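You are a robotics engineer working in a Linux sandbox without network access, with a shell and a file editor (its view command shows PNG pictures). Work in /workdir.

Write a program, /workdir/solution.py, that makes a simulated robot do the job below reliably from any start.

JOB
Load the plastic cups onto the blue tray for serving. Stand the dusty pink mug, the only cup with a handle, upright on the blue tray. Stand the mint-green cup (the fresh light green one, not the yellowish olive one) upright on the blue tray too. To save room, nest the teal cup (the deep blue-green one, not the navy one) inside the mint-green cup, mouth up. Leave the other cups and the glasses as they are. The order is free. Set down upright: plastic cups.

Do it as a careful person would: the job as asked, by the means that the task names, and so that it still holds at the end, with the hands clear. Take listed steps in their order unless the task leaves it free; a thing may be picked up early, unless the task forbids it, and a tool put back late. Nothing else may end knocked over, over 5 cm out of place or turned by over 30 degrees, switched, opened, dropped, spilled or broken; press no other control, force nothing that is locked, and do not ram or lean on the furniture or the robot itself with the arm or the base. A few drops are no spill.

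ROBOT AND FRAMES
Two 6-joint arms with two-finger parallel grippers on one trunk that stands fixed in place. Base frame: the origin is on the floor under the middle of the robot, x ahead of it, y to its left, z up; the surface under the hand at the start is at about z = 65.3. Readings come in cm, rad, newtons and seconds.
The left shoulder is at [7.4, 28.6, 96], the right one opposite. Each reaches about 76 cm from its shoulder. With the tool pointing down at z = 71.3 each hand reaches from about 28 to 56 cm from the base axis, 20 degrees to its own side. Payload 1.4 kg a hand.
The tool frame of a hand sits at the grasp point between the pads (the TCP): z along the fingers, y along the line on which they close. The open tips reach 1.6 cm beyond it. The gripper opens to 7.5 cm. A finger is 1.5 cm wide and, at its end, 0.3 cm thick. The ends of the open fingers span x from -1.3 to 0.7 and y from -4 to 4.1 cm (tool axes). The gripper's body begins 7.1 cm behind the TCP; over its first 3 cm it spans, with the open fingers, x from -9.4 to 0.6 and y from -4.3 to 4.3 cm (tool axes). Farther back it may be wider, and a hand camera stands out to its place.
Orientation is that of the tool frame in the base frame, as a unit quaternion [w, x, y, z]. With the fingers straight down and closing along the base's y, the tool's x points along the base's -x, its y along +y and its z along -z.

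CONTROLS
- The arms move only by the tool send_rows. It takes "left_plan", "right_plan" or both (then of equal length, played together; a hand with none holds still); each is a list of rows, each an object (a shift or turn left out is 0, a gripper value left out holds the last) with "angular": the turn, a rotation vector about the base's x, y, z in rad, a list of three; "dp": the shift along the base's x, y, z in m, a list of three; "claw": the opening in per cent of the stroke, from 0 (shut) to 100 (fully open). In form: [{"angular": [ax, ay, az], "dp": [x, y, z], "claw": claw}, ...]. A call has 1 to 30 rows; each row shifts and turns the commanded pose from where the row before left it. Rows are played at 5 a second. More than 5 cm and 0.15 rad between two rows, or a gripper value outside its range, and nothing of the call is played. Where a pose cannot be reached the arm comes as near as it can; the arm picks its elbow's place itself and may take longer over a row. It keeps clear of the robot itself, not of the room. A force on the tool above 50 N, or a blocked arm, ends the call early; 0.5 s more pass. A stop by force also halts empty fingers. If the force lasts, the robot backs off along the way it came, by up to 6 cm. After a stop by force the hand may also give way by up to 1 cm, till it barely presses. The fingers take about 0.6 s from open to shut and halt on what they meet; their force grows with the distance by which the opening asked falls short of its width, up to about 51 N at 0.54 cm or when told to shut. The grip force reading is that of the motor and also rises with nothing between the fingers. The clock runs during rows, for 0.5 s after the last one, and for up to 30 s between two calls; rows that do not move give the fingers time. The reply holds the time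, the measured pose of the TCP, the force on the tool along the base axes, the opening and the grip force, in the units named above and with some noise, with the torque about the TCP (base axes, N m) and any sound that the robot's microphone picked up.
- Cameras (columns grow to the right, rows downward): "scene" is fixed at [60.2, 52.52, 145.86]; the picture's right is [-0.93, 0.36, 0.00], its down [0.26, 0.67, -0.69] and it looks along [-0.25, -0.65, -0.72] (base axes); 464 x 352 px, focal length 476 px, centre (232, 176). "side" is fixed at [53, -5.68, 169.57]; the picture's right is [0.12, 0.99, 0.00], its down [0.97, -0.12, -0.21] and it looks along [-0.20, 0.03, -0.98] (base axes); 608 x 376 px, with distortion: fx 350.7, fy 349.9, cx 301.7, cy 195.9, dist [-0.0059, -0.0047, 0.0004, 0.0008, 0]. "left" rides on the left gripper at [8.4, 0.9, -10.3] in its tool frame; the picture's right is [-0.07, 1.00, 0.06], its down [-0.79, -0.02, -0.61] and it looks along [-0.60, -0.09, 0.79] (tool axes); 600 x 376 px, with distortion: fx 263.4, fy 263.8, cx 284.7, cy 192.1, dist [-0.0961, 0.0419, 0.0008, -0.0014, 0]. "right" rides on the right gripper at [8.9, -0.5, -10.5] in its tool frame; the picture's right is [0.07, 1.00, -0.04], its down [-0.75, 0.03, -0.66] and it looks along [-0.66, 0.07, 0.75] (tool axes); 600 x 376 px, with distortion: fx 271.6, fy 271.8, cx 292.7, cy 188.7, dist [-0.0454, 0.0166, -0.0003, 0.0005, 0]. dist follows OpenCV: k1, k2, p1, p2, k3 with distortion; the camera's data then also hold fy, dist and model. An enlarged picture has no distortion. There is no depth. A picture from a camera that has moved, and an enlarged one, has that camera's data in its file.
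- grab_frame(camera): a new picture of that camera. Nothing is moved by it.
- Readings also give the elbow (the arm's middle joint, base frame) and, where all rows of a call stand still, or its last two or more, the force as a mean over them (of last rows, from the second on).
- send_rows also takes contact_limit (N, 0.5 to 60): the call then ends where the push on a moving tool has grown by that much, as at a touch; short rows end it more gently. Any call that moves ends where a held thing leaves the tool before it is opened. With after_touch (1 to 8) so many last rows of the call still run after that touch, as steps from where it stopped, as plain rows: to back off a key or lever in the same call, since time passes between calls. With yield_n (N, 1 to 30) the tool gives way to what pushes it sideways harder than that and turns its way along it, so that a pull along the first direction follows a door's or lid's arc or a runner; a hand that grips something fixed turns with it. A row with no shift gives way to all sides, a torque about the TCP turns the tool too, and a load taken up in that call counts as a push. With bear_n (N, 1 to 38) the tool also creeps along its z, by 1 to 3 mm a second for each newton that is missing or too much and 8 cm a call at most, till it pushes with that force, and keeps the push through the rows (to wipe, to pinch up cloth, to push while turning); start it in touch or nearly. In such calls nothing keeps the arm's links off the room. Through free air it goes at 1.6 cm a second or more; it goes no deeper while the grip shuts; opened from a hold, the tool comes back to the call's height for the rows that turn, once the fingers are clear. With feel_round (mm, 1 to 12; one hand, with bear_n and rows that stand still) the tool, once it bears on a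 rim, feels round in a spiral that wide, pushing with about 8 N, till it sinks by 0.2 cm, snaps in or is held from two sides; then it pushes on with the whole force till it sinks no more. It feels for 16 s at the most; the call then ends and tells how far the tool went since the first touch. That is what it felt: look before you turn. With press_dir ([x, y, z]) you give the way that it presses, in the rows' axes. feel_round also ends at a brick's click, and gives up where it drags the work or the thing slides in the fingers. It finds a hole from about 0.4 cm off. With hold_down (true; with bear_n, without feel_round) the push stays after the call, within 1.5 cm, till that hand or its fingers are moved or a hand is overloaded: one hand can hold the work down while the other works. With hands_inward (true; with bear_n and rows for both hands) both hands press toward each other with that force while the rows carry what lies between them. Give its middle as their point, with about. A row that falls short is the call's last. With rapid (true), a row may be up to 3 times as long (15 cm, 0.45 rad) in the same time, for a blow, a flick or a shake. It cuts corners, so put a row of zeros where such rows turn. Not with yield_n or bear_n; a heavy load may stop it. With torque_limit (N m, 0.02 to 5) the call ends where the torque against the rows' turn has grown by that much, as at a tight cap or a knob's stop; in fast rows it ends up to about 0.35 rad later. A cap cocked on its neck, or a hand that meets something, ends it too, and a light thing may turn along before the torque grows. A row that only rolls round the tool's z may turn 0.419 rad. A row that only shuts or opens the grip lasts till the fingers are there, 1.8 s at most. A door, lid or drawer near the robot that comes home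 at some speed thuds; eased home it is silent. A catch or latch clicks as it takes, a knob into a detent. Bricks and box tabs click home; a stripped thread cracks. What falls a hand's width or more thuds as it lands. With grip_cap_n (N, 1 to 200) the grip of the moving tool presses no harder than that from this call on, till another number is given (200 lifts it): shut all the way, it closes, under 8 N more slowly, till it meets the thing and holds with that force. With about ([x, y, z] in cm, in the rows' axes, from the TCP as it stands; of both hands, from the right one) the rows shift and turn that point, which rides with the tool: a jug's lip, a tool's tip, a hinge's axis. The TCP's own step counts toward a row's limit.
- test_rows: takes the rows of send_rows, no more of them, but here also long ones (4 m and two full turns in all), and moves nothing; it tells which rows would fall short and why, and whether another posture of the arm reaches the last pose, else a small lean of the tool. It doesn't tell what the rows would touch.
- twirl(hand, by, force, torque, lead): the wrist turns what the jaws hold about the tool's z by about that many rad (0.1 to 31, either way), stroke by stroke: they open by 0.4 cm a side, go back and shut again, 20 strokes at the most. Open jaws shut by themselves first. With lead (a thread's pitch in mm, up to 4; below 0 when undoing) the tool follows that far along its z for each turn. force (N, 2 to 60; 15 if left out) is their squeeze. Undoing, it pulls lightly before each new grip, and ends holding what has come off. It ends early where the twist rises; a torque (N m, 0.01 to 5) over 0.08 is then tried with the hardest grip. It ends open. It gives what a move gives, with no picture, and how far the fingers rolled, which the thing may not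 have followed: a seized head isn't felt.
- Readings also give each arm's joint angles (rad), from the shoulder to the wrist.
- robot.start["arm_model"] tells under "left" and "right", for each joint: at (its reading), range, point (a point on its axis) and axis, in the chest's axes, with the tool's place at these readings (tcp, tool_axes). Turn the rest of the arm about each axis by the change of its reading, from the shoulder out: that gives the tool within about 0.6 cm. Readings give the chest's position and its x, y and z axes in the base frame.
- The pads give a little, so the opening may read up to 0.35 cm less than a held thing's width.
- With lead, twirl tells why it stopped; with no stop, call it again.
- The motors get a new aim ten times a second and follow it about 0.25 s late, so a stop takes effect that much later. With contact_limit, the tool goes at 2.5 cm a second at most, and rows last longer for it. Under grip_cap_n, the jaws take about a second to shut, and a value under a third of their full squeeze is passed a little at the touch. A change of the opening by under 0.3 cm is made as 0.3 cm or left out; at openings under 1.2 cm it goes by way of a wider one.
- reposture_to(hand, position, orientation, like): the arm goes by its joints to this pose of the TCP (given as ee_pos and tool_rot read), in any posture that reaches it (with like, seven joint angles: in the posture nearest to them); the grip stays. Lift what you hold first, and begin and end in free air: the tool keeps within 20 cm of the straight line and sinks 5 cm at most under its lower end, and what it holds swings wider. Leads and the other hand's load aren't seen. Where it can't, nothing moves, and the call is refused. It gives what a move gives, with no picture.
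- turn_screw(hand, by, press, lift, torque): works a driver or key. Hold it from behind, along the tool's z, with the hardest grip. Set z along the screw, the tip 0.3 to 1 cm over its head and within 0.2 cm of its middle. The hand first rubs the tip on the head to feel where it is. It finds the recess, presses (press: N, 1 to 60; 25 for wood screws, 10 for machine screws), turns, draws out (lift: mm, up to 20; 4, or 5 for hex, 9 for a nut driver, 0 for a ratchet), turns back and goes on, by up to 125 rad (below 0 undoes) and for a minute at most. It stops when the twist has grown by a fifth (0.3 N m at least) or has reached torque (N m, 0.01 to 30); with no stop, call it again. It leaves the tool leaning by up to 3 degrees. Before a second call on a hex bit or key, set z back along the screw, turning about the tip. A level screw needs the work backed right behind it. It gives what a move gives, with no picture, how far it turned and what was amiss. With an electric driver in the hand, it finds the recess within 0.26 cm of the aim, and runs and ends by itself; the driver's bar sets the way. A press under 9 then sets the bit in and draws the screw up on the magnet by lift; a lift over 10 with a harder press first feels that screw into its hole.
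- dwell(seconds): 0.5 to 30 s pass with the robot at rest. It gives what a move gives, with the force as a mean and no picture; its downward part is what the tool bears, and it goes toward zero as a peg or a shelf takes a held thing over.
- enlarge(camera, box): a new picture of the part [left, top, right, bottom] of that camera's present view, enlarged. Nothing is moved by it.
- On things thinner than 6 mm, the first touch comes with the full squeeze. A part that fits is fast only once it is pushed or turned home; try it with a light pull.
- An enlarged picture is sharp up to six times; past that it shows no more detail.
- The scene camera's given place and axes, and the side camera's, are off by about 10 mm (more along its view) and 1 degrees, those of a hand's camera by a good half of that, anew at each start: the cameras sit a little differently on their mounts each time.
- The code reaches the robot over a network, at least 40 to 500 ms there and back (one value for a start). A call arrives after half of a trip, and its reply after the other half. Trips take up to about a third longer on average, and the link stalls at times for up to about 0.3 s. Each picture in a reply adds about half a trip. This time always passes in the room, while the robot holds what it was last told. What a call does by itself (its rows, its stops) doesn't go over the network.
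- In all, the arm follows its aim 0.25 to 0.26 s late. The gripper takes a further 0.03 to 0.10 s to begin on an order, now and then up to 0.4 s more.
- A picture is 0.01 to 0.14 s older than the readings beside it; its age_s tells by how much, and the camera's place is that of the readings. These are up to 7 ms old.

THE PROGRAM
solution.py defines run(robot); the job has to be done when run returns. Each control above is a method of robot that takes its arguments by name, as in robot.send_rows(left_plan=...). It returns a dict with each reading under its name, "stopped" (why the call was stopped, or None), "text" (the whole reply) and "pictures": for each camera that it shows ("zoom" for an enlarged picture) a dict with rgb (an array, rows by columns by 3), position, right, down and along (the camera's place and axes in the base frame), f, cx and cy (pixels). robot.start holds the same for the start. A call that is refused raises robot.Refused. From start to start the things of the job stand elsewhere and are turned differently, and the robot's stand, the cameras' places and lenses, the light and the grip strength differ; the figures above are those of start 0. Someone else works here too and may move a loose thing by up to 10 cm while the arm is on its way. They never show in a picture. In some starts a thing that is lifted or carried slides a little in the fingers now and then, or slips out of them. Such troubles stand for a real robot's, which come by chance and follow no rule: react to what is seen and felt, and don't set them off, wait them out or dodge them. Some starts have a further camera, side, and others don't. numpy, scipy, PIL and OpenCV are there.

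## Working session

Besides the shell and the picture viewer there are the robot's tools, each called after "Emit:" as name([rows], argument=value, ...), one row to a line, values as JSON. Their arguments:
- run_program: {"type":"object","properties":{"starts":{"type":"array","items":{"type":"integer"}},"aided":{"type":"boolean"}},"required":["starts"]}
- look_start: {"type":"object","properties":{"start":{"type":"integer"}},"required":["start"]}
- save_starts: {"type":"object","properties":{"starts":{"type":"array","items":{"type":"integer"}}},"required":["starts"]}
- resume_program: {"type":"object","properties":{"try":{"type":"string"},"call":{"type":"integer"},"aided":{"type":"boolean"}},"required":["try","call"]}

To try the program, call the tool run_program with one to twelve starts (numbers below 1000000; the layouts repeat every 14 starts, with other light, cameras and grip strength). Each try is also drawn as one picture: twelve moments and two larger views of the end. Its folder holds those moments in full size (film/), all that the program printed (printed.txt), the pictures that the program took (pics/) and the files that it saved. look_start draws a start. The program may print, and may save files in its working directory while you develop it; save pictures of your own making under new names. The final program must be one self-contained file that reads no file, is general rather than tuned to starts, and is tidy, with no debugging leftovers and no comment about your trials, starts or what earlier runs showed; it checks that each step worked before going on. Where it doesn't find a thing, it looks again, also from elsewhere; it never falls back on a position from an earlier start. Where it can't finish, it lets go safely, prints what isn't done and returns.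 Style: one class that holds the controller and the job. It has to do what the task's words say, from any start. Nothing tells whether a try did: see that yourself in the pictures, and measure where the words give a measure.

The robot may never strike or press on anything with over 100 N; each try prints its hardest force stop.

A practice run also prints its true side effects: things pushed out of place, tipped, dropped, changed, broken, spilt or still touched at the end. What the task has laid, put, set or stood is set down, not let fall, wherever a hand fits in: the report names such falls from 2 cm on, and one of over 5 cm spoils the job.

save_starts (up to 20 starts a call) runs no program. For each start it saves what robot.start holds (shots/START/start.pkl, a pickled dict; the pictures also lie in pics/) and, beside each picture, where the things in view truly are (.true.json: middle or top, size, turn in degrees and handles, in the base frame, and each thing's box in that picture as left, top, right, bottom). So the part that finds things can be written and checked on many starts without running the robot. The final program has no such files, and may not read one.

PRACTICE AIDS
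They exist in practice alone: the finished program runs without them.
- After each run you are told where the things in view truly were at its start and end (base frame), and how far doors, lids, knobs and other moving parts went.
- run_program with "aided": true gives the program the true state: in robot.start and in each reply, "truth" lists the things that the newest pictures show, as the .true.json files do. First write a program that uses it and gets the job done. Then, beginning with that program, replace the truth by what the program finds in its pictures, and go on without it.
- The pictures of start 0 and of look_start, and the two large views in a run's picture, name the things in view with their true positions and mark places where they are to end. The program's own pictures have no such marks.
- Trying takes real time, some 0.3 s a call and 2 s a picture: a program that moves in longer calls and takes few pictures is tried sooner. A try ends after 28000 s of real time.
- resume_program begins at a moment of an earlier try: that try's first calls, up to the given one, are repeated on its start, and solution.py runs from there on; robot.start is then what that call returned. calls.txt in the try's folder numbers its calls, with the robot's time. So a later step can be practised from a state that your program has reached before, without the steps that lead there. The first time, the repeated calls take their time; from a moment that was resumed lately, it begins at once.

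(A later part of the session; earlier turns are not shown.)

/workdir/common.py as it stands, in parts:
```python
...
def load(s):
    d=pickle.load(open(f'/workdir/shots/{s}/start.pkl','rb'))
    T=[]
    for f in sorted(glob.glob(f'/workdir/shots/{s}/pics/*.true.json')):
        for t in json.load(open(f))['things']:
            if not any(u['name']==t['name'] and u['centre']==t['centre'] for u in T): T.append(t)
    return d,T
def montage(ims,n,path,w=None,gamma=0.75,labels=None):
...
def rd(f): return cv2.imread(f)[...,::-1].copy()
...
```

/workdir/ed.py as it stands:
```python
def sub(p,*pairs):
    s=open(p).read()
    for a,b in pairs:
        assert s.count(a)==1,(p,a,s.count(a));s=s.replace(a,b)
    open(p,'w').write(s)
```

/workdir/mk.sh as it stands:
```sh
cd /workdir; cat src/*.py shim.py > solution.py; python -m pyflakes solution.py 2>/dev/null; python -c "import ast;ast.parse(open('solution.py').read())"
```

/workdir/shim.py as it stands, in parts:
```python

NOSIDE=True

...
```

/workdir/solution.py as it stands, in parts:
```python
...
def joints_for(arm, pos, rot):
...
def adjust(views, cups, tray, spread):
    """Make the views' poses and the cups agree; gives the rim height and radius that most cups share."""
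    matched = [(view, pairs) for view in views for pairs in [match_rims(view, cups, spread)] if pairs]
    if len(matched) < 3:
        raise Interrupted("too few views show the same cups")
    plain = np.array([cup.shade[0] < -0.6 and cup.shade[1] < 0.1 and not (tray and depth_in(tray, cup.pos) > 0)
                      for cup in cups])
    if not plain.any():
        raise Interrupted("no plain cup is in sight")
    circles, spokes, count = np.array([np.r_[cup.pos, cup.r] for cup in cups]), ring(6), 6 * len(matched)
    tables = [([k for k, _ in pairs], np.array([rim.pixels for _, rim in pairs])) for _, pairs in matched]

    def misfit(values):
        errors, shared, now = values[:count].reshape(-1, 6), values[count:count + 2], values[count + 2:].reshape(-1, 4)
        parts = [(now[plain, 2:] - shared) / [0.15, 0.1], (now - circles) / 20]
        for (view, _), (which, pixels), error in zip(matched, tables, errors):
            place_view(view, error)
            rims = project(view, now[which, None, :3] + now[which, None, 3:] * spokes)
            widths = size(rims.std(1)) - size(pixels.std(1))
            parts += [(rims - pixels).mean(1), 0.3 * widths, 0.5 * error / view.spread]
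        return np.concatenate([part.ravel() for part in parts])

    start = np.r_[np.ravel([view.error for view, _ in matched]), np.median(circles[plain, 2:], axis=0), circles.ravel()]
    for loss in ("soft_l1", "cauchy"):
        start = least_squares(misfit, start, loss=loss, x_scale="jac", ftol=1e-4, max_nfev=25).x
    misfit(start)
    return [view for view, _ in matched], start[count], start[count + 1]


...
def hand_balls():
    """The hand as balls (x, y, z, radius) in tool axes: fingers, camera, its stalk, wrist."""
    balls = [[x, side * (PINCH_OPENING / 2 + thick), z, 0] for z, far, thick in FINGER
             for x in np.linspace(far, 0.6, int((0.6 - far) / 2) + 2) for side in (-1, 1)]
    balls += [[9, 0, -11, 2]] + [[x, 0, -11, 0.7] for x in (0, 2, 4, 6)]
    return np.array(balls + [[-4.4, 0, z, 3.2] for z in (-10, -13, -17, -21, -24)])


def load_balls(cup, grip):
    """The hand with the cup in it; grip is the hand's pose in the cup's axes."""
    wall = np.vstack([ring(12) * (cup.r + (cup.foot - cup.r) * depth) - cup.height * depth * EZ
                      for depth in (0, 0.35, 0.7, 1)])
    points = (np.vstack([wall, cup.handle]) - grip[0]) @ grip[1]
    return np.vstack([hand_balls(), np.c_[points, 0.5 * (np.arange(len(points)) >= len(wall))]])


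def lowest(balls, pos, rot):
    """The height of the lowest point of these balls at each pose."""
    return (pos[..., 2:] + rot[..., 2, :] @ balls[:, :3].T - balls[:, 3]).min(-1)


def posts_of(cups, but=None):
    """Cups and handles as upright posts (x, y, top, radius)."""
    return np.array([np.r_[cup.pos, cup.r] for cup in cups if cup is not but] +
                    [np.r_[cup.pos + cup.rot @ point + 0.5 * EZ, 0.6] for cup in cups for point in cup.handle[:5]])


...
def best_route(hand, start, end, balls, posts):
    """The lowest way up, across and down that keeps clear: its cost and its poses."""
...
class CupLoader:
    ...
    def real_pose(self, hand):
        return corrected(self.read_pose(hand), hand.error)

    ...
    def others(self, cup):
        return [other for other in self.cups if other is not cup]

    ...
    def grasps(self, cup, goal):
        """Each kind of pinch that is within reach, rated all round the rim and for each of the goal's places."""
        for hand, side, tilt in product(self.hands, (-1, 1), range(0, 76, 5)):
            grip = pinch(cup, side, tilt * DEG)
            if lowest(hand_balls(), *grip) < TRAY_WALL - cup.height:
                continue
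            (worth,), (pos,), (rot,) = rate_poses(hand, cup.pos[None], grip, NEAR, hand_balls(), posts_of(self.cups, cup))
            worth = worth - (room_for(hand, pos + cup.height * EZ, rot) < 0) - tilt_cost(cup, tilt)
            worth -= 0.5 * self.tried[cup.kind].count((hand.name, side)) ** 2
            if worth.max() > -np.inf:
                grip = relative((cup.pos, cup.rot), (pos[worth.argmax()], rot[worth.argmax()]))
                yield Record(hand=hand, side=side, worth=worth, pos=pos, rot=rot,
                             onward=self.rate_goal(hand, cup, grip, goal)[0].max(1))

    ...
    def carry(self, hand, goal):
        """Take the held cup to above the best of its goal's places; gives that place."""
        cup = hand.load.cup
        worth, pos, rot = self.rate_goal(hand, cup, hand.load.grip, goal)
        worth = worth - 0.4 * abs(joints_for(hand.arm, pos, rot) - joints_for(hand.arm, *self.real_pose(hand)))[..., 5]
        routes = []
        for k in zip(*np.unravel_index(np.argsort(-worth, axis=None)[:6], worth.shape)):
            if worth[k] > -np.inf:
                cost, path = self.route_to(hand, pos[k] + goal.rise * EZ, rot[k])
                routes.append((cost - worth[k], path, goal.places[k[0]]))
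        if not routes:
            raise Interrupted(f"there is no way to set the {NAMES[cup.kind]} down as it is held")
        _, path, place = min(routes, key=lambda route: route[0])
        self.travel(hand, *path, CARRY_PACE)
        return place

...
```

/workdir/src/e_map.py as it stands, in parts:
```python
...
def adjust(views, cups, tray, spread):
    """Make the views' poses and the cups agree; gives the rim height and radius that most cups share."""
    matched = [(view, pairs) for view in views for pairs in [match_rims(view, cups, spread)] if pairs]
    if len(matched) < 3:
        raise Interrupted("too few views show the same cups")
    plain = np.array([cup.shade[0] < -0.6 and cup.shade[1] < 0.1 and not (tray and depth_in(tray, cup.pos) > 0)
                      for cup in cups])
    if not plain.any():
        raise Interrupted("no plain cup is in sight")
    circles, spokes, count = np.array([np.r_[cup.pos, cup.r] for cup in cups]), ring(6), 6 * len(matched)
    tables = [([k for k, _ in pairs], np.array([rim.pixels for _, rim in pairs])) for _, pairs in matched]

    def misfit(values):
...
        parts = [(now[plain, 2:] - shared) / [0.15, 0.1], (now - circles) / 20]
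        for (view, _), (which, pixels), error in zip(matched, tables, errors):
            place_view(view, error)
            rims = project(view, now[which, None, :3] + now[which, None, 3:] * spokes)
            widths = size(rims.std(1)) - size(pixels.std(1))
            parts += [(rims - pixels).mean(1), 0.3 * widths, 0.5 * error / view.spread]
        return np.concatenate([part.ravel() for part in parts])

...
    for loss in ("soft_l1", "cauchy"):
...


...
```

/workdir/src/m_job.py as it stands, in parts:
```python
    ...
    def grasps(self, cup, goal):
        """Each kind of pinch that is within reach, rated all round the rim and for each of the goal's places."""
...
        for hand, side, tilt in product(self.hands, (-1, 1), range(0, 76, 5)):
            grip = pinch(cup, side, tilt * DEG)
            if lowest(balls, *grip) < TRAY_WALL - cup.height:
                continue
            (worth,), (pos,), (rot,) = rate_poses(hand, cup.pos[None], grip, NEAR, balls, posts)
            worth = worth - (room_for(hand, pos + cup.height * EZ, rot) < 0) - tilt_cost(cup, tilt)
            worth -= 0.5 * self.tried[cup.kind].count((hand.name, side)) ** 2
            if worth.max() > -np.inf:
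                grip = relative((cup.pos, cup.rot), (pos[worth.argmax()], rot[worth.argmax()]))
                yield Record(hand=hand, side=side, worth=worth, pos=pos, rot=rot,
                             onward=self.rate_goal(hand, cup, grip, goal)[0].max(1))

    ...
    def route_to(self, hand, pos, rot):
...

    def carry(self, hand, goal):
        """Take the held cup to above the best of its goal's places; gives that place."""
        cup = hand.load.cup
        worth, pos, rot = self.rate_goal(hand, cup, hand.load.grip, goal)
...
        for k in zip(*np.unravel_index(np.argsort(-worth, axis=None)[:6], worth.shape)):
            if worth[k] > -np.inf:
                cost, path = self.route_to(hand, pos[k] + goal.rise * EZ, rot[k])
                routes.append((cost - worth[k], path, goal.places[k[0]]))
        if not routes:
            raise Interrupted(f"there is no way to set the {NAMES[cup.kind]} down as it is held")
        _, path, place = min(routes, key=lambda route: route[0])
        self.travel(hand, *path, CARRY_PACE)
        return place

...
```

```bash
cd /workdir && export OMP_NUM_THREADS=1 && grep -c ORIGIN src/*.py | tr '\n' ' ' && python - <<'EOF'
from ed import sub
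sub('src/e_map.py',
('''        errors, shared, now = values[:count].reshape(-1, 6), values[count:count + 2], values[count + 2:].reshape(-1, 4)
''','''        errors, shared, now = np.split(values, [count, count + 2])
        errors, now = errors.reshape(-1, 6), now.reshape(-1, 4)
'''),
('''    start = np.r_[np.ravel([view.error for view, _ in matched]), np.median(circles[plain, 2:], axis=0), circles.ravel()]
    for loss in ("soft_l1", "cauchy"):
        start = least_squares(misfit, start, loss=loss, x_scale="jac", ftol=1e-4, max_nfev=25).x
    misfit(start)
    return [view for view, _ in matched], start[count], start[count + 1]
''','''    best = np.hstack([*(view.error for view, _ in matched), np.median(circles[plain, 2:], axis=0), *circles])
    for loss in ("soft_l1", "cauchy"):
        best = least_squares(misfit, best, loss=loss, x_scale="jac", ftol=1e-4, max_nfev=25).x
    misfit(best)
    return [view for view, _ in matched], best[count], best[count + 1]
'''))
sub('src/m_job.py',
('''        for hand, side, tilt in product(self.hands''','''        balls, posts = hand_balls(), posts_of(self.cups, cup)
        for hand, side, tilt in product(self.hands'''),
("lowest(hand_balls(), *grip)","lowest(balls, *grip)"),
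("NEAR, hand_balls(), posts_of(self.cups, cup))","NEAR, balls, posts)"),
('''        cup = hand.load.cup
        return best_route(hand, self.real_pose(hand), (pos, rot), load_balls(cup, hand.load.grip), posts_of(self.others(cup)))
''','''        balls, posts = load_balls(hand.load.cup, hand.load.grip), posts_of(self.others(hand.load.cup))
        return best_route(hand, self.real_pose(hand), (pos, rot), balls, posts)
'''),
('''        worth = worth - 0.4 * abs(joints_for(hand.arm, pos, rot) - joints_for(hand.arm, *self.real_pose(hand)))[..., 5]
        routes = []
''','''        roll = (joints_for(hand.arm, pos, rot) - joints_for(hand.arm, *self.real_pose(hand)))[..., 5]
        worth, routes = worth - 0.4 * abs(roll), []
'''))
EOF
cat > lint.py <<'EOF'
import ast,re,glob
s=''.join(open(f).read() for f in sorted(glob.glob('src/*.py')));t=ast.parse(s)
names=[n.name for n in ast.walk(t) if isinstance(n,(ast.FunctionDef,ast.ClassDef))]+[m.id for n in t.body if isinstance(n,ast.Assign) for g in n.targets for m in ast.walk(g) if isinstance(m,ast.Name)]
print('unused',[n for n in names if len(re.findall(r'\b%s\b'%n,s))<2],'lines',s.count('\n'),'longest',max(map(len,s.split('\n'))))
for f in ast.walk(t):
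    if isinstance(f,ast.FunctionDef):
        N=[n for n in ast.walk(f) if isinstance(n,ast.Name)];u={n.id for n in N if isinstance(n.ctx,ast.Store)}|{a.arg for a in f.args.args};u-={n.id for n in N if isinstance(n.ctx,ast.Load)}|{'_','self'}
        if u: print(f.name,u)
EOF
python lint.py; python stub.py "[2,7]"; cat src/*.py > solution.py; python -c "import solution"
```

```text
src/a_head.py:1 src/b_const.py:0 src/bb_arm.py:0 src/c_vision.py:0 src/d_fit.py:0 src/e_map.py:0 src/f_plan.py:0 src/k_robot.py:0 src/l_look.py:2 src/m_job.py:0 unused ['__init__'] lines 1151 longest 118
rim_votes {'vote'}
The mug and the nested cups stand on the blue tray.
2 ['mint l hd-0 t15 g3.0 r0.80', 'teal l hd-90 t15 g4.0 r0.65', 'mug r hd36 t69 g1.1 r0.38'] gap 1.1 top 17 apart 16.0  9s
The mug and the nested cups stand on the blue tray.
7 ['mint l hd-90 t10 g3.0 r0.98', 'teal r hd-12 t15 g3.2 r0.59', 'mug l hd-108 t10 g3.3 r0.87'] gap 1.8 top 16 apart 12.5  13s
```

Emit:
run_program(starts=[200,201,202,203,204,205,206,207,208,209,210,211])

```text
start 200: the program ran to its end; ended at 396 s after 162 calls; force stops 0; side effects: none; picture: runs/027_start200/film.png
truly, at the start (base frame, cm): mug middle [57.0, -2.6, 68.8], turned 6.0 degrees; tray middle [55.5, 14.7, 65.0], turned 90.0 degrees; mint plastic cup middle [39.5, 0.5, 68.6], turned -118.0 degrees; plastic cup middle [23.6, 2.3, 68.6], turned 113.0 degrees; floral glass middle [34.5, 22.4, 70.2], turned 30.0 degrees; slim glass middle [34.5, 14.9, 70.7], turned -20.0 degrees; plain highball glass middle [29.4, 29.5, 70.6], turned -20.0 degrees; faceted glass middle [34.8, 8.4, 69.8], turned 55.0 degrees; short glass middle [29.8, 37.2, 68.3], turned 122.0 degrees; short glass middle [35.1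, 42.4, 68.3], turned 105.0 degrees; pale grey plastic cup middle [46.7, -3.7, 68.6], turned 90.0 degrees; tray middle [55.2, 39.3, 65.0], turned 90.0 degrees; short glass middle [30.0, 51.2, 68.3], turned 67.0 degrees; plastic cup middle [37.9, -8.3, 68.6], turned -70.0 degrees; olive plastic cup middle [49.5, -20.5, 68.6], turned -121.0 degrees
truly, at the end (base frame, cm): mug middle [62.2, 10.7, 69.2], turned 13.0 degrees; tray middle [55.5, 14.6, 65.0], turned 90.0 degrees; mint plastic cup middle [47.8, 18.2, 68.9], turned -96.0 degrees; plastic cup middle [47.8, 18.2, 71.9], turned 176.0 degrees; plain highball glass middle [29.4, 29.5, 70.6], turned -20.0 degrees; short glass middle [29.8, 37.2, 68.3], turned 122.0 degrees; short glass middle [30.0, 51.2, 68.3], turned 67.0 degrees; short glass middle [35.1, 42.4, 68.3], turned 105.0 degrees; short glass middle [31.6, 63.9, 68.3], turned 105.0 degrees; floral glass middle [34.5, 22.4, 70.2], turned 30.0 degrees; dimpled glass middle [42.2, 57.1, 68.0], turned 105.0 degrees
The mug and the nested cups stand on the blue tray.

start 201: the program ran to its end; ended at 414 s after 169 calls; force stops 0; side effects: none; picture: runs/027_start201/film.png
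truly, at the start (base frame, cm): mug middle [62.0, -6.6, 70.2], turned 99.0 degrees; tray middle [64.2, 14.6, 66.4], turned 88.0 degrees; mint plastic cup middle [32.0, 3.3, 70.1], turned -104.0 degrees; plastic cup middle [47.6, 0.6, 70.1], turned -24.0 degrees; plain highball glass middle [33.6, 27.4, 72.0], turned -75.0 degrees; slim glass middle [39.4, 15.7, 72.1], turned 26.0 degrees; floral glass middle [43.5, 23.0, 71.6], turned 29.0 degrees; short glass middle [40.1, 33.8, 69.7], turned 115.0 degrees; faceted glass middle [42.5, 9.0, 71.2], turned 47.0 degrees; short glass middle [40.3, 44.2, 69.7], turned 152.0 degrees; plastic cup middle [46.0, -7.8, 70.1], turned -71.0 degrees; pale grey plastic cup middle [55.0, -3.5, 70.1], turned 89.0 degrees; short glass middle [38.1, 54.5, 69.7], turned 147.0 degrees; tray middle [64.7, 39.3, 66.4], turned 88.0 degrees
truly, at the end (base frame, cm): mug middle [54.3, 10.0, 70.5], turned 162.0 degrees; tray middle [64.2, 14.6, 66.4], turned 88.0 degrees; mint plastic cup middle [57.5, 17.9, 70.5], turned -82.0 degrees; plastic cup middle [57.5, 17.9, 73.5], turned -13.0 degrees; plain highball glass middle [33.6, 27.4, 72.0], turned -75.0 degrees; short glass middle [40.3, 44.2, 69.7], turned 152.0 degrees; short glass middle [38.1, 54.5, 69.7], turned 147.0 degrees; short glass middle [40.1, 33.8, 69.7], turned 115.0 degrees
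The mug and the nested cups stand on the blue tray.

start 202: the program ran to its end; ended at 728 s after 299 calls; force stops 0; side effects: none; picture: runs/027_start202/film.png
truly, at the start (base frame, cm): mug middle [63.7, -0.9, 80.6], turned 19.0 degrees; tray middle [59.0, 17.7, 76.0], turned 93.0 degrees; mint plastic cup middle [41.3, -0.5, 79.9], turned -101.0 degrees; plastic cup middle [20.1, 0.0, 79.9], turned 175.0 degrees; floral glass middle [33.3, 25.0, 81.5], turned 34.0 degrees; navy plastic cup middle [46.5, -18.3, 79.9], turned -96.0 degrees; slim glass middle [33.9, 16.4, 82.1], turned -16.0 degrees; plain highball glass middle [24.4, 32.8, 82.0], turned -14.0 degrees; short glass middle [28.3, 40.8, 79.5], turned 116.0 degrees; olive plastic cup middle [55.0, -23.6, 79.9], turned -19.0 degrees; plastic cup middle [39.6, -9.9, 79.9], turned -66.0 degrees; short glass middle [32.4, 50.3, 79.5], turned 104.0 degrees; faceted glass middle [33.9, 8.3, 81.1], turned 73.0 degrees; tray middle [55.6, 45.9, 76.0], turned 94.0 degrees; dark grey plastic cup middle [58.8, -14.0, 79.9], turned 68.0 degrees; pale grey plastic cup middle [49.6, -7.1, 79.9], turned 123.0 degrees
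truly, at the end (base frame, cm): mug middle [56.1, 15.2, 81.0], turned 66.0 degrees; tray middle [59.0, 17.7, 76.0], turned 93.0 degrees; mint plastic cup middle [47.7, 23.9, 80.3], turned -66.0 degrees; plastic cup middle [47.7, 23.9, 83.3], turned 169.0 degrees; plain highball glass middle [24.4, 32.8, 82.0], turned -14.0 degrees; short glass middle [28.3, 40.8, 79.5], turned 116.0 degrees; short glass middle [32.4, 50.3, 79.5], turned 104.0 degrees; floral glass middle [33.3, 25.0, 81.5], turned 34.0 degrees; slim glass middle [33.9, 16.4, 82.1], turned -16.0 degrees; dimpled glass middle [48.2, 65.3, 79.1], turned 21.0 degrees; navy plastic cup middle [46.5, -18.3, 79.9], turned -96.0 degrees
Looking again: the teal cup is not where it was
Looking again: the mint cup is not where it was
Looking again: the arm fell short
The mug and the nested cups stand on the blue tray.

start 203: the program ran to its end; ended at 407 s after 172 calls; force stops 0; side effects: none; picture: runs/027_start203/film.png
truly, at the start (base frame, cm): mug middle [22.9, -0.2, 71.5], turned 98.0 degrees; tray middle [55.9, 8.4, 67.7], turned 88.0 degrees; mint plastic cup middle [37.6, -5.1, 71.3], turned -97.0 degrees; plastic cup middle [51.8, -14.4, 71.3], turned -17.0 degrees; floral glass middle [34.2, 18.6, 72.8], turned 27.0 degrees; slim glass middle [33.8, 10.8, 73.3], turned -23.0 degrees; plain highball glass middle [26.9, 26.1, 73.2], turned -63.0 degrees; faceted glass middle [33.6, 4.0, 72.4], turned 52.0 degrees; plastic cup middle [35.7, -13.5, 71.3], turned -73.0 degrees; navy plastic cup middle [41.3, -21.2, 71.3], turned -145.0 degrees; pale grey plastic cup middle [45.2, -9.3, 71.3], turned 87.0 degrees; olive plastic cup middle [49.3, -27.1, 71.3],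 turned -105.0 degrees; short glass middle [27.8, 36.0, 70.9], turned 79.0 degrees; short glass middle [36.1, 41.2, 70.9], turned 87.0 degrees; dark grey plastic cup middle [62.8, -18.5, 71.3], turned 98.0 degrees; tray middle [56.8, 34.8, 67.7], turned 87.0 degrees
truly, at the end (base frame, cm): mug middle [46.1, 14.9, 71.9], turned 150.0 degrees; tray middle [55.9, 8.5, 67.7], turned 88.0 degrees; mint plastic cup middle [48.1, 4.0, 71.6], turned -83.0 degrees; plastic cup middle [48.1, 4.0, 74.5], turned 2.0 degrees; short glass middle [27.8, 36.0, 70.9], turned 79.0 degrees; short glass middle [32.5, 50.9, 70.9], turned 103.0 degrees; plain highball glass middle [26.9, 26.1, 73.2], turned -63.0 degrees; short glass middle [36.1, 41.2, 70.9], turned 87.0 degrees; short glass middle [33.8, 61.9, 70.9], turned 102.0 degrees; dimpled glass middle [44.5, 54.1, 70.6], turned 102.0 degrees; floral glass middle [34.2, 18.6, 72.8], turned 27.0 degrees
The mug and the nested cups stand on the blue tray.

start 204: the program ran to its end; ended at 599 s after 240 calls; force stops 0; side effects: none; picture: runs/027_start204/film.png
truly, at the start (base frame, cm): mug middle [54.5, -17.2, 69.0], turned 95.0 degrees; tray middle [56.5, 2.4, 65.4], turned 84.0 degrees; mint plastic cup middle [39.8, -10.7, 68.8], turned -121.0 degrees; plastic cup middle [27.7, -9.0, 68.8], turned 96.0 degrees; navy plastic cup middle [43.9, -23.4, 68.8], turned -115.0 degrees; plastic cup middle [36.8, -18.7, 68.8], turned -75.0 degrees; pale grey plastic cup middle [46.0, -15.0, 68.8], turned 85.0 degrees; olive plastic cup middle [47.1, -31.7, 68.8], turned -105.0 degrees; slim glass middle [35.7, 4.7, 70.8], turned -25.0 degrees; dark grey plastic cup middle [57.1, -27.6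, 68.8], turned 92.0 degrees; floral glass middle [36.3, 12.2, 70.3], turned 25.0 degrees; faceted glass middle [35.3, -1.8, 70.0], turned 50.0 degrees; plain highball glass middle [31.9, 19.7, 70.7], turned -25.0 degrees; short glass middle [35.8, 25.8, 68.5], turned 100.0 degrees; short glass middle [34.6, 33.1, 68.5], turned 72.0 degrees
truly, at the end (base frame, cm): mug middle [56.3, -1.8, 69.4], turned 147.0 degrees; tray middle [65.8, 2.5, 65.4], turned 84.0 degrees; mint plastic cup middle [55.3, 8.0, 69.2], turned -126.0 degrees; plastic cup middle [55.3, 8.0, 72.0], turned -110.0 degrees; short glass middle [33.8, 43.7, 68.5], turned 50.0 degrees; short glass middle [34.6, 33.1, 68.5], turned 72.0 degrees; short glass middle [37.4, 53.8, 68.5], turned 100.0 degrees
Looking again: the tray is not where it was
The mug and the nested cups stand on the blue tray.

start 205: the program ran to its end; ended at 398 s after 167 calls; force stops 0; side effects: none; picture: runs/027_start205/film.png
truly, at the start (base frame, cm): mug middle [62.1, 1.5, 73.7], turned 162.0 degrees; tray middle [61.5, 18.6, 69.3], turned 89.0 degrees; mint plastic cup middle [45.1, 2.6, 73.2], turned -109.0 degrees; plastic cup middle [26.3, 0.5, 73.2], turned -63.0 degrees; slim glass middle [38.4, 18.3, 75.1], turned -19.0 degrees; faceted glass middle [35.2, 9.1, 74.2], turned 37.0 degrees; floral glass middle [38.2, 26.2, 74.6], turned 31.0 degrees; plain highball glass middle [32.7, 33.6, 75.0], turned -19.0 degrees; plastic cup middle [42.4, -6.1, 73.2], turned -69.0 degrees; navy plastic cup middle [50.4, -10.2, 73.2], turned -109.0 degrees; short glass middle [31.6, 41.6, 72.7], turned 84.0 degrees; pale grey plastic cup middle [51.7, -1.1, 73.2], turned 91.0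 degrees; olive plastic cup middle [53.7, -20.1, 73.2], turned -90.0 degrees; short glass middle [38.0, 49.5, 72.7], turned 123.0 degrees
truly, at the end (base frame, cm): mug middle [65.5, 15.7, 74.1], turned -146.0 degrees; tray middle [61.5, 18.6, 69.3], turned 89.0 degrees; mint plastic cup middle [51.4, 22.0, 73.6], turned -83.0 degrees; plastic cup middle [51.4, 22.0, 76.7], turned 112.0 degrees; plain highball glass middle [32.7, 33.6, 75.0], turned -19.0 degrees; short glass middle [31.6, 41.6, 72.7], turned 84.0 degrees; short glass middle [38.0, 49.5, 72.7], turned 123.0 degrees; short glass middle [34.2, 58.6, 72.7], turned 126.0 degrees; floral glass middle [38.2, 26.2, 74.6], turned 31.0 degrees; short glass middle [34.4, 69.9, 72.7], turned 106.0 degrees
The mug and the nested cups stand on the blue tray.

start 206: the program ran to its end; ended at 400 s after 172 calls; force stops 0; side effects: none; picture: runs/027_start206/film.png
truly, at the start (base frame, cm): mug middle [69.9, -7.7, 73.6], turned -9.0 degrees; tray middle [64.4, 10.6, 69.4], turned 91.0 degrees; mint plastic cup middle [40.6, -6.9, 73.3], turned -109.0 degrees; plastic cup middle [49.0, -4.4, 73.3], turned -115.0 degrees; plain highball glass middle [33.0, 20.7, 74.9], turned -35.0 degrees; slim glass middle [42.5, 10.5, 75.0], turned -18.0 degrees; plastic cup middle [46.4, -13.7, 73.3], turned -68.0 degrees; floral glass middle [42.3, 18.4, 74.5], turned 32.0 degrees; faceted glass middle [40.4, 2.9, 74.1], turned 67.0 degrees; navy plastic cup middle [54.4, -17.7, 73.3], turned -108.0 degrees; short glass middle [39.3, 30.1, 72.6], turned 86.0 degrees; pale grey plastic cup middle [57.5, -8.4, 73.3], turned 91.0 degrees; olive plastic cup middle [62.3, -26.0, 73.3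], turned -69.0 degrees; short glass middle [42.6, 42.2, 72.6], turned 147.0 degrees
truly, at the end (base frame, cm): mug middle [63.7, 9.7, 74.0], turned 34.0 degrees; tray middle [64.4, 10.7, 69.4], turned 91.0 degrees; mint plastic cup middle [54.7, 16.5, 73.6], turned -64.0 degrees; plastic cup middle [54.7, 16.5, 76.6], turned -95.0 degrees; short glass middle [37.1, 51.9, 72.6], turned 139.0 degrees; short glass middle [42.6, 42.2, 72.6], turned 147.0 degrees; short glass middle [39.3, 30.1, 72.6], turned 86.0 degrees; plain highball glass middle [33.0, 20.7, 74.9], turned -35.0 degrees; short glass middle [38.5, 61.7, 72.6], turned 107.0 degrees
The mug and the nested cups stand on the blue tray.

start 207: the program ran to its end; ended at 594 s after 249 calls; force stops 0; side effects: none; picture: runs/027_start207/film.png
truly, at the start (base frame, cm): mug middle [27.2, -6.0, 72.1], turned -102.0 degrees; tray middle [62.3, 7.8, 67.9], turned 84.0 degrees; mint plastic cup middle [45.5, -5.7, 71.8], turned -115.0 degrees; plastic cup middle [59.4, -13.3, 71.8], turned 20.0 degrees; slim glass middle [38.1, 10.4, 73.7], turned -7.0 degrees; floral glass middle [41.6, 18.0, 73.1], turned 25.0 degrees; faceted glass middle [37.4, 0.4, 72.7], turned 37.0 degrees; plain highball glass middle [33.1, 30.2, 73.5], turned -68.0 degrees; plastic cup middle [41.9, -13.8, 71.8], turned -75.0 degrees; navy plastic cup middle [43.9, -23.3, 71.8], turned -128.0 degrees; short glass middle [41.2, 32.0, 71.2], turned 100.0 degrees; pale grey plastic cup middle [51.4, -10.0, 71.8], turned 85.0 degrees; short glass middle [42.1, 40.0, 71.2], turned 88.0 degrees; olive plastic cup middle [59.5, -24.8, 71.8], turned -78.0 degrees
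truly, at the end (base frame, cm): mug middle [59.7, 12.5, 72.4], turned 24.0 degrees; tray middle [62.3, 7.8, 67.9], turned 84.0 degrees; mint plastic cup middle [50.9, 4.3, 72.2], turned -88.0 degrees; plastic cup middle [50.9, 4.3, 75.1], turned 148.0 degrees; plain highball glass middle [33.1, 30.2, 73.5], turned -68.0 degrees; short glass middle [38.9, 51.0, 71.2], turned 83.0 degrees; short glass middle [42.1, 40.0, 71.2], turned 88.0 degrees; short glass middle [41.2, 32.0, 71.2], turned 100.0 degrees; short glass middle [43.1, 60.8, 71.2], turned 100.0 degrees
Looking again: the teal cup is not where it was
Looking again: the arm fell short
The mug and the nested cups stand on the blue tray.

start 208: the program ran to its end; ended at 510 s after 203 calls; force stops 0; side effects: none; picture: runs/027_start208/film.png
truly, at the start (base frame, cm): mug middle [56.2, -12.4, 80.5], turned 99.0 degrees; tray middle [59.9, 11.5, 76.2], turned 87.0 degrees; mint plastic cup middle [40.4, -5.1, 80.2], turned -115.0 degrees; plastic cup middle [23.1, -2.9, 80.2], turned -141.0 degrees; navy plastic cup middle [44.4, -22.3, 80.2], turned -130.0 degrees; floral glass middle [34.4, 21.7, 82.0], turned 29.0 degrees; plain highball glass middle [28.7, 30.0, 82.5], turned -21.0 degrees; short glass middle [32.7, 37.4, 79.9], turned 104.0 degrees; olive plastic cup middle [53.4, -25.3, 80.2], turned -77.0 degrees; plastic cup middle [37.6, -14.0, 80.2], turned -71.0 degrees; slim glass middle [34.3, 12.9, 82.7], turned -21.0 degrees; short glass middle [34.0, 47.1, 79.9], turned 96.0 degrees; pale grey plastic cup middle [48.0, -8.9, 80.2], turned 89.0 degrees; tray middle [58.8, 40.7, 76.2], turned 89.0 degrees; dark grey plastic cup middle [65.8, -23.3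, 80.2], turned 60.0 degrees; faceted glass middle [34.1, 3.3, 81.6], turned 39.0 degrees
truly, at the end (base frame, cm): mug middle [46.2, 7.4, 80.9], turned 140.0 degrees; tray middle [59.9, 11.5, 76.2], turned 87.0 degrees; mint plastic cup middle [50.5, 20.9, 80.6], turned -90.0 degrees; plastic cup middle [50.5, 20.9, 83.7], turned -122.0 degrees; plain highball glass middle [28.7, 30.0, 82.5], turned -21.0 degrees; short glass middle [34.0, 47.1, 79.9], turned 96.0 degrees; short glass middle [32.7, 37.4, 79.9], turned 104.0 degrees; short glass middle [33.0, 59.6, 79.9], turned 108.0 degrees; floral glass middle [34.4, 21.7, 82.0], turned 29.0 degrees; short glass middle [32.1, 69.8, 79.9], turned 104.0 degrees; dimpled glass middle [44.3, 61.6, 79.5], turned 104.0 degrees; navy plastic cup middle [44.4, -22.3, 80.2], turned -130.0 degrees; plastic cup middle [37.6, -14.0, 80.2], turned -71.0 degrees; dimpled glass middle [42.0, 71.3, 79.5], turned 104.0 degrees; slim glass middle [34.3, 12.9, 82.7], turned -21.0 degrees
The mug and the nested cups stand on the blue tray.

start 209: the program ran to its end; ended at 417 s after 174 calls; force stops 0; side effects: none; picture: runs/027_start209/film.png
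truly, at the start (base frame, cm): mug middle [61.6, -10.2, 71.6], turned 101.0 degrees; tray middle [62.9, 10.7, 67.4], turned 89.0 degrees; mint plastic cup middle [30.1, -4.9, 71.2], turned -100.0 degrees; plastic cup middle [47.0, -4.8, 71.2], turned 47.0 degrees; faceted glass middle [36.2, 4.9, 72.3], turned 47.0 degrees; slim glass middle [41.2, 11.1, 73.2], turned -20.0 degrees; plain highball glass middle [33.0, 23.3, 73.1], turned -58.0 degrees; floral glass middle [41.2, 19.0, 72.7], turned 30.0 degrees; short glass middle [36.3, 33.7, 70.7], turned 114.0 degrees; plastic cup middle [44.5, -13.0, 71.2], turned -70.0 degrees; pale grey plastic cup middle [53.7, -8.3, 71.2], turned 90.0 degrees; short glass middle [39.9, 40.7, 70.7], turned 102.0 degrees; navy plastic cup middle [51.8, -18.0, 71.2], turned -124.0 degrees
truly, at the end (base frame, cm): mug middle [52.2, 8.7, 72.0], turned 131.0 degrees; tray middle [62.9, 10.7, 67.4], turned 89.0 degrees; mint plastic cup middle [52.0, 16.7, 71.6], turned 8.0 degrees; plastic cup middle [52.0, 16.7, 74.6], turned 87.0 degrees; short glass middle [35.5, 51.4, 70.7], turned 77.0 degrees; short glass middle [36.3, 33.7, 70.7], turned 114.0 degrees; short glass middle [39.9, 40.7, 70.7], turned 102.0 degrees; plain highball glass middle [33.0, 23.3, 73.1], turned -58.0 degrees; short glass middle [38.5, 62.2, 70.7], turned 105.0 degrees
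The mug and the nested cups stand on the blue tray.

start 210: the program ran to its end; ended at 434 s after 169 calls; force stops 0; side effects: none; picture: runs/027_start210/film.png
truly, at the start (base frame, cm): mug middle [55.1, -18.7, 69.9], turned 94.0 degrees; tray middle [59.0, 2.5, 66.2], turned 84.0 degrees; mint plastic cup middle [28.6, -8.9, 69.7], turned -122.0 degrees; plastic cup middle [41.4, -10.2, 69.7], turned 132.0 degrees; slim glass middle [35.2, 5.4, 71.5], turned -17.0 degrees; floral glass middle [38.8, 12.6, 71.0], turned 24.0 degrees; plastic cup middle [38.9, -18.6, 69.7], turned -76.0 degrees; plain highball glass middle [34.4, 20.3, 71.4], turned -26.0 degrees; faceted glass middle [36.7, -2.2, 70.7], turned 43.0 degrees; navy plastic cup middle [46.0, -23.5, 69.7], turned -116.0 degrees; pale grey plastic cup middle [48.2, -15.0, 69.7], turned 84.0 degrees; short glass middle [38.5, 26.4, 69.3], turned 99.0 degrees; olive plastic cup middle [55.4, -32.6, 69.7], turned -38.0 degrees; short glass middle [38.1, 33.9, 69.3], turned 115.0 degrees; dark grey plastic cup middle [65.0, -21.0, 69.7], turned 87.0 degrees; short glass middle [40.9, 44.2, 69.3], turned 102.0 degrees
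truly, at the end (base frame, cm): mug middle [52.9, 0.3, 70.3], turned 59.0 degrees; tray middle [59.0, 2.5, 66.2], turned 84.0 degrees; mint plastic cup middle [49.6, 9.5, 70.0], turned -78.0 degrees; plastic cup middle [49.6, 9.5, 72.9], turned 165.0 degrees; short glass middle [40.9, 44.2, 69.3], turned 102.0 degrees; short glass middle [38.1, 33.9, 69.3], turned 115.0 degrees; short glass middle [40.4, 54.5, 69.3], turned 99.0 degrees
The mug and the nested cups stand on the blue tray.

start 211: the program ran to its end; ended at 395 s after 169 calls; force stops 0; side effects: none; picture: runs/027_start211/film.png
truly, at the start (base frame, cm): mug middle [59.3, -12.4, 72.5], turned 101.0 degrees; tray middle [61.6, 8.2, 68.6], turned 84.0 degrees; mint plastic cup middle [42.2, -6.7, 72.4], turned -118.0 degrees; plastic cup middle [27.8, -6.4, 72.4], turned 82.0 degrees; plastic cup middle [41.3, -15.2, 72.4], turned -72.0 degrees; slim glass middle [35.9, 9.5, 74.6], turned -33.0 degrees; floral glass middle [38.9, 17.2, 74.0], turned 28.0 degrees; faceted glass middle [35.9, 1.8, 73.7], turned 45.0 degrees; navy plastic cup middle [49.0, -19.8, 72.4], turned -112.0 degrees; plain highball glass middle [33.8, 24.9, 74.5], turned -22.0 degrees; pale grey plastic cup middle [50.8, -10.7, 72.4], turned 88.0 degrees; olive plastic cup middle [54.9, -26.4, 72.4], turned -71.0 degrees; short glass middle [37.6, 31.6, 72.1], turned 103.0 degrees; dark grey plastic cup middle [67.3, -18.1, 72.4], turned 99.0 degrees; short glass middle [41.0, 41.0, 72.1], turned 134.0 degrees
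truly, at the end (base frame, cm): mug middle [54.0, 4.5, 72.9], turned 147.0 degrees; tray middle [61.6, 8.2, 68.6], turned 84.0 degrees; mint plastic cup middle [52.7, 13.8, 72.8], turned -95.0 degrees; plastic cup middle [52.7, 13.8, 75.7], turned -166.0 degrees; short glass middle [37.6, 52.2, 72.1], turned 94.0 degrees; plain highball glass middle [33.8, 24.9, 74.5], turned -22.0 degrees; short glass middle [41.0, 41.0, 72.1], turned 134.0 degrees; short glass middle [37.6, 31.6, 72.1], turned 103.0 degrees; short glass middle [37.5, 61.0, 72.1], turned 103.0 degrees
The mug and the nested cups stand on the blue tray.
```

View /workdir/runs/027_start202/film.png

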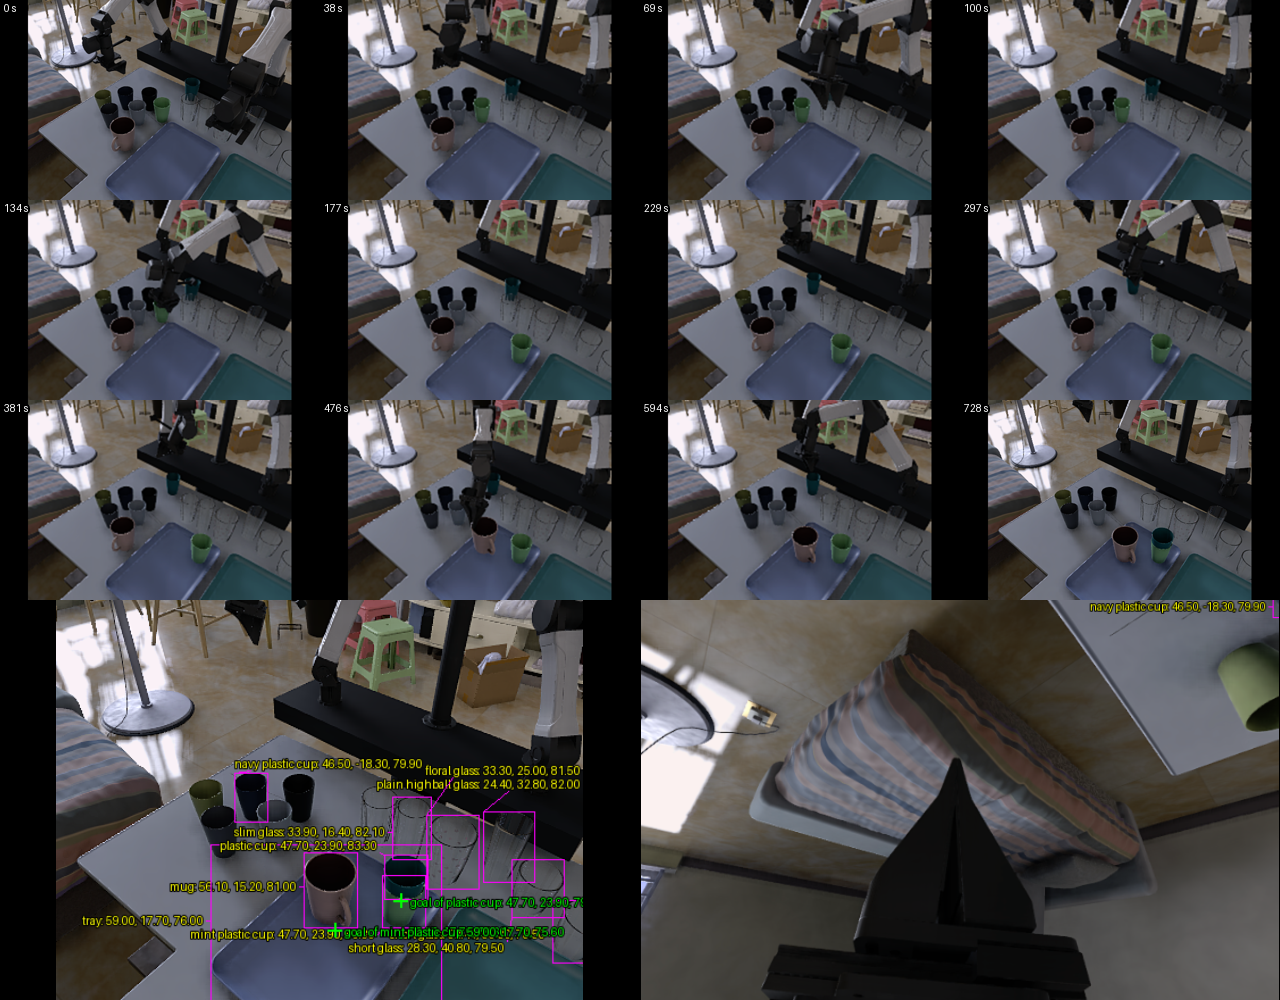

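```bash
cd /workdir && ls runs/027_start202 runs/027_start202/film; ls runs/027_start202/pics | wc -l; head -3 runs/027_start202/calls.txt | cut -c1-200; grep -n -i "short\|reach" runs/027_start20[27]/calls.txt | cut -c1-250 | head
```

```text
runs/027_start202:
calls.txt
film
film.png
pics
printed.txt
solution.py

runs/027_start202/film:
00_0s.png
01_38s.png
02_69s.png
03_100s.png
04_134s.png
05_177s.png
06_229s.png
07_297s.png
08_381s.png
09_476s.png
10_594s.png
11_728s.png
258
1 5.0 s send_rows
2 10.9 s send_rows
3 15.9 s send_rows
```

```bash
cd /workdir && ls runs/027_start202/pics | grep png | tr '\n' ' ' | cut -c1-200; awk '$2>295 && $2<375 && $4!="send_rows"' runs/027_start202/calls.txt | tr '\n' ';'; python - <<'EOF'
from common import *
F=sorted(glob.glob('runs/027_start202/pics/*zoom*.png'));C=[l.split() for l in open('runs/027_start202/calls.txt')];print(len(F),set(c[3] for c in C))
P=[json.load(open(f[:-4]+'.json'))['position'] for f in F]
print([(i,np.round(p).astype(int).tolist()) for i,p in enumerate(P) if 44<i<58])
montage([rd(F[i]) for i in range(47,53)],3,'v/a.png',w=440,labels=list(range(47,53)))
EOF
```

```text
000_left.png 000_right.png 000_scene.png 000_side.png 007_zoom.png 008_zoom.png 009_zoom.png 010_zoom.png 011_zoom.png 012_zoom.png 013_zoom.png 014_zoom.png 016_zoom.png 020_zoom.png 024_zoom.png 027
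122 296.6 s enlarge;125 302.8 s enlarge;129 320.0 s enlarge;131 322.4 s enlarge;135 339.0 s enlarge;142 361.9 s enlarge;143 362.1 s enlarge;144 362.2 s enlarge;145 362.3 s enlarge;146 362.4 s enlarge;147 362.5 s enlarge;148 362.6 s enlarge;149 362.7 s enlarge;153 372.0 s enlarge;125 {'test_rows', 'send_rows', 'enlarge'}
[(45, [42, 10, 111]), (46, [32, 18, 112]), (47, [21, 16, 110]), (48, [17, 1, 106]), (49, [18, 1, 99]), (50, [18, 1, 96]), (51, [18, 1, 92]), (52, [18, 1, 94]), (53, [37, 24, 106]), (54, [37, 24, 105]), (55, [18, 1, 96]), (56, [95, 47, 144]), (57, [95, 47, 144])]
```

View /workdir/v/a.png

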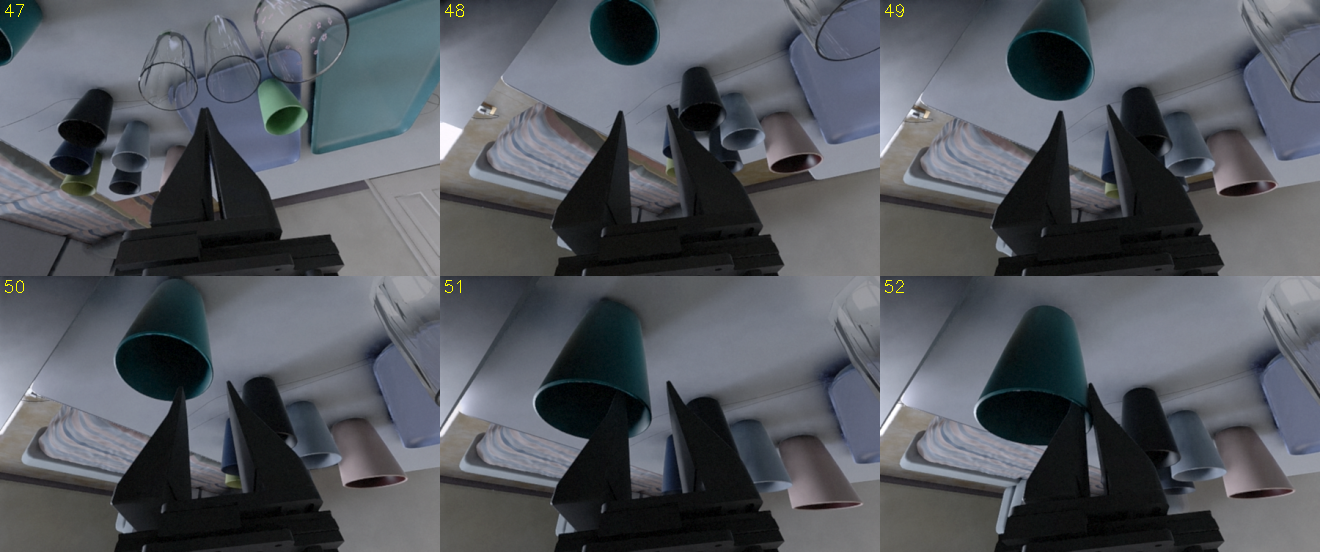

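```bash
cd /workdir && python - <<'EOF'
from common import *
F=sorted(glob.glob('runs/027_start202/pics/*zoom*.png'))
montage([rd(F[i]) for i in (53,54,55)],3,'v/a.png',w=440,labels=[53,54,55])
EOF
for s in 202 207; do python - $s <<'EOF'
import sys
C=[l.split() for l in open('runs/027_start%s/calls.txt'%sys.argv[1])];print(''.join({'s':'.','e':'E','t':'T'}[c[3][0]]+(c[1].split('.')[0] if c[3][0]=='t' else '') for c in C))
EOF
done
```

```text
....EEEEEEEE.E..E..E.E.E.E..E..E..E.E.E.E.T110...E.E.E..E..E..E.EEE...E..T177...E.E...EEEEEEEE...E.E.E.E....E.E.E.E.T273...E.E.E..E..E...E.E...E......EEEEEEEE...E.E.E.E....E.E.E.E.T432...E.E.E......E..E.EEE...E....EEEEEEEE...E.E.E.E....E.E.E.E.T575...E.E.E..E..E....E.E.E.E.E.E...E..EEEEEEEE...E.E.E.E....E.E.E.E..
....EEEEEEEE.E..E..E.E.E.E..E..E..E.E.E.E.T105...E.E.E..E..E.E.EEE...E...T166...E.E...EEEEEEEE...E.E.E.E....E.E.E.E.T264...E.E.E..E..E...E.E...E....E....E.E....E....EEEEEEEE...E.E.E.E....E.E.E.E.T447...E.E.E..E..E....E...EEE...E...EEEEEEEE...E.E.E.E....E.E.E.E.
```

View /workdir/v/a.png

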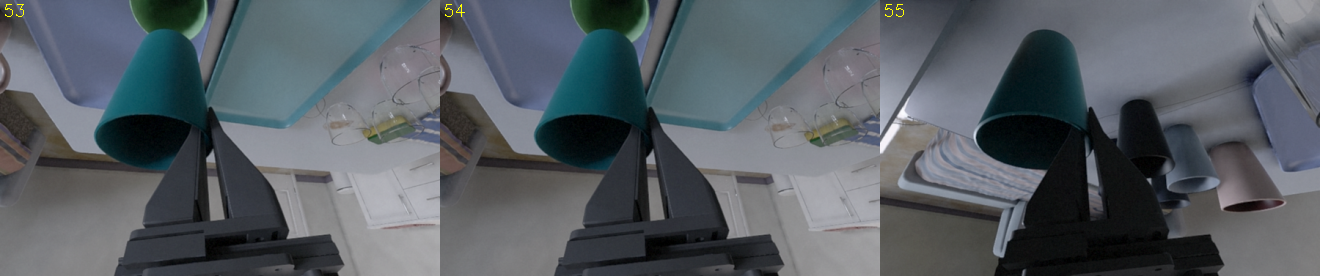

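```bash
cd /workdir && cp solution.py final_v1.py && sed -i 's/^NOSIDE=True/NOSIDE=False/' shim.py && sh mk.sh
```

```text
(no output)
```

Emit:
run_program(starts=[202], aided=true)

```text
start 202: the program ran to its end; ended at 547 s after 225 calls; force stops 0; side effects: none; picture: runs/028_start202/film.png
truly, at the start (base frame, cm): mug middle [63.7, -0.9, 80.6], turned 19.0 degrees; tray middle [59.0, 17.7, 76.0], turned 93.0 degrees; mint plastic cup middle [41.3, -0.5, 79.9], turned -101.0 degrees; plastic cup middle [20.1, 0.0, 79.9], turned 175.0 degrees; floral glass middle [33.3, 25.0, 81.5], turned 34.0 degrees; navy plastic cup middle [46.5, -18.3, 79.9], turned -96.0 degrees; slim glass middle [33.9, 16.4, 82.1], turned -16.0 degrees; plain highball glass middle [24.4, 32.8, 82.0], turned -14.0 degrees; short glass middle [28.3, 40.8, 79.5], turned 116.0 degrees; olive plastic cup middle [55.0, -23.6, 79.9], turned -19.0 degrees; plastic cup middle [39.6, -9.9, 79.9], turned -66.0 degrees; short glass middle [32.4, 50.3, 79.5], turned 104.0 degrees; faceted glass middle [33.9, 8.3, 81.1], turned 73.0 degrees; tray middle [55.6, 45.9, 76.0], turned 94.0 degrees; dark grey plastic cup middle [58.8, -14.0, 79.9], turned 68.0 degrees; pale grey plastic cup middle [49.6, -7.1, 79.9], turned 123.0 degrees
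truly, at the end (base frame, cm): mug middle [53.0, 15.4, 81.0], turned 69.0 degrees; tray middle [59.0, 17.7, 76.0], turned 93.0 degrees; mint plastic cup middle [47.0, 23.0, 80.3], turned -77.0 degrees; plastic cup middle [47.0, 23.0, 83.4], turned -51.0 degrees; plain highball glass middle [24.4, 32.8, 82.0], turned -14.0 degrees; short glass middle [28.3, 40.8, 79.5], turned 116.0 degrees; short glass middle [32.4, 50.3, 79.5], turned 104.0 degrees; floral glass middle [33.3, 25.0, 81.5], turned 34.0 degrees; slim glass middle [33.9, 16.4, 82.1], turned -16.0 degrees; dimpled glass middle [48.2, 65.3, 79.1], turned 21.0 degrees
['mint l hd-90 t10 gap3.6 room0.69', 'teal l hd-96 t20 gap0.5 room0.85', 't215 carry: the arm fell short', 'teal l hd-108 t15 gap3.8 room0.72', 'mug r hd-24 t45 gap2.7 room0.63'] undone [] real 553s
```

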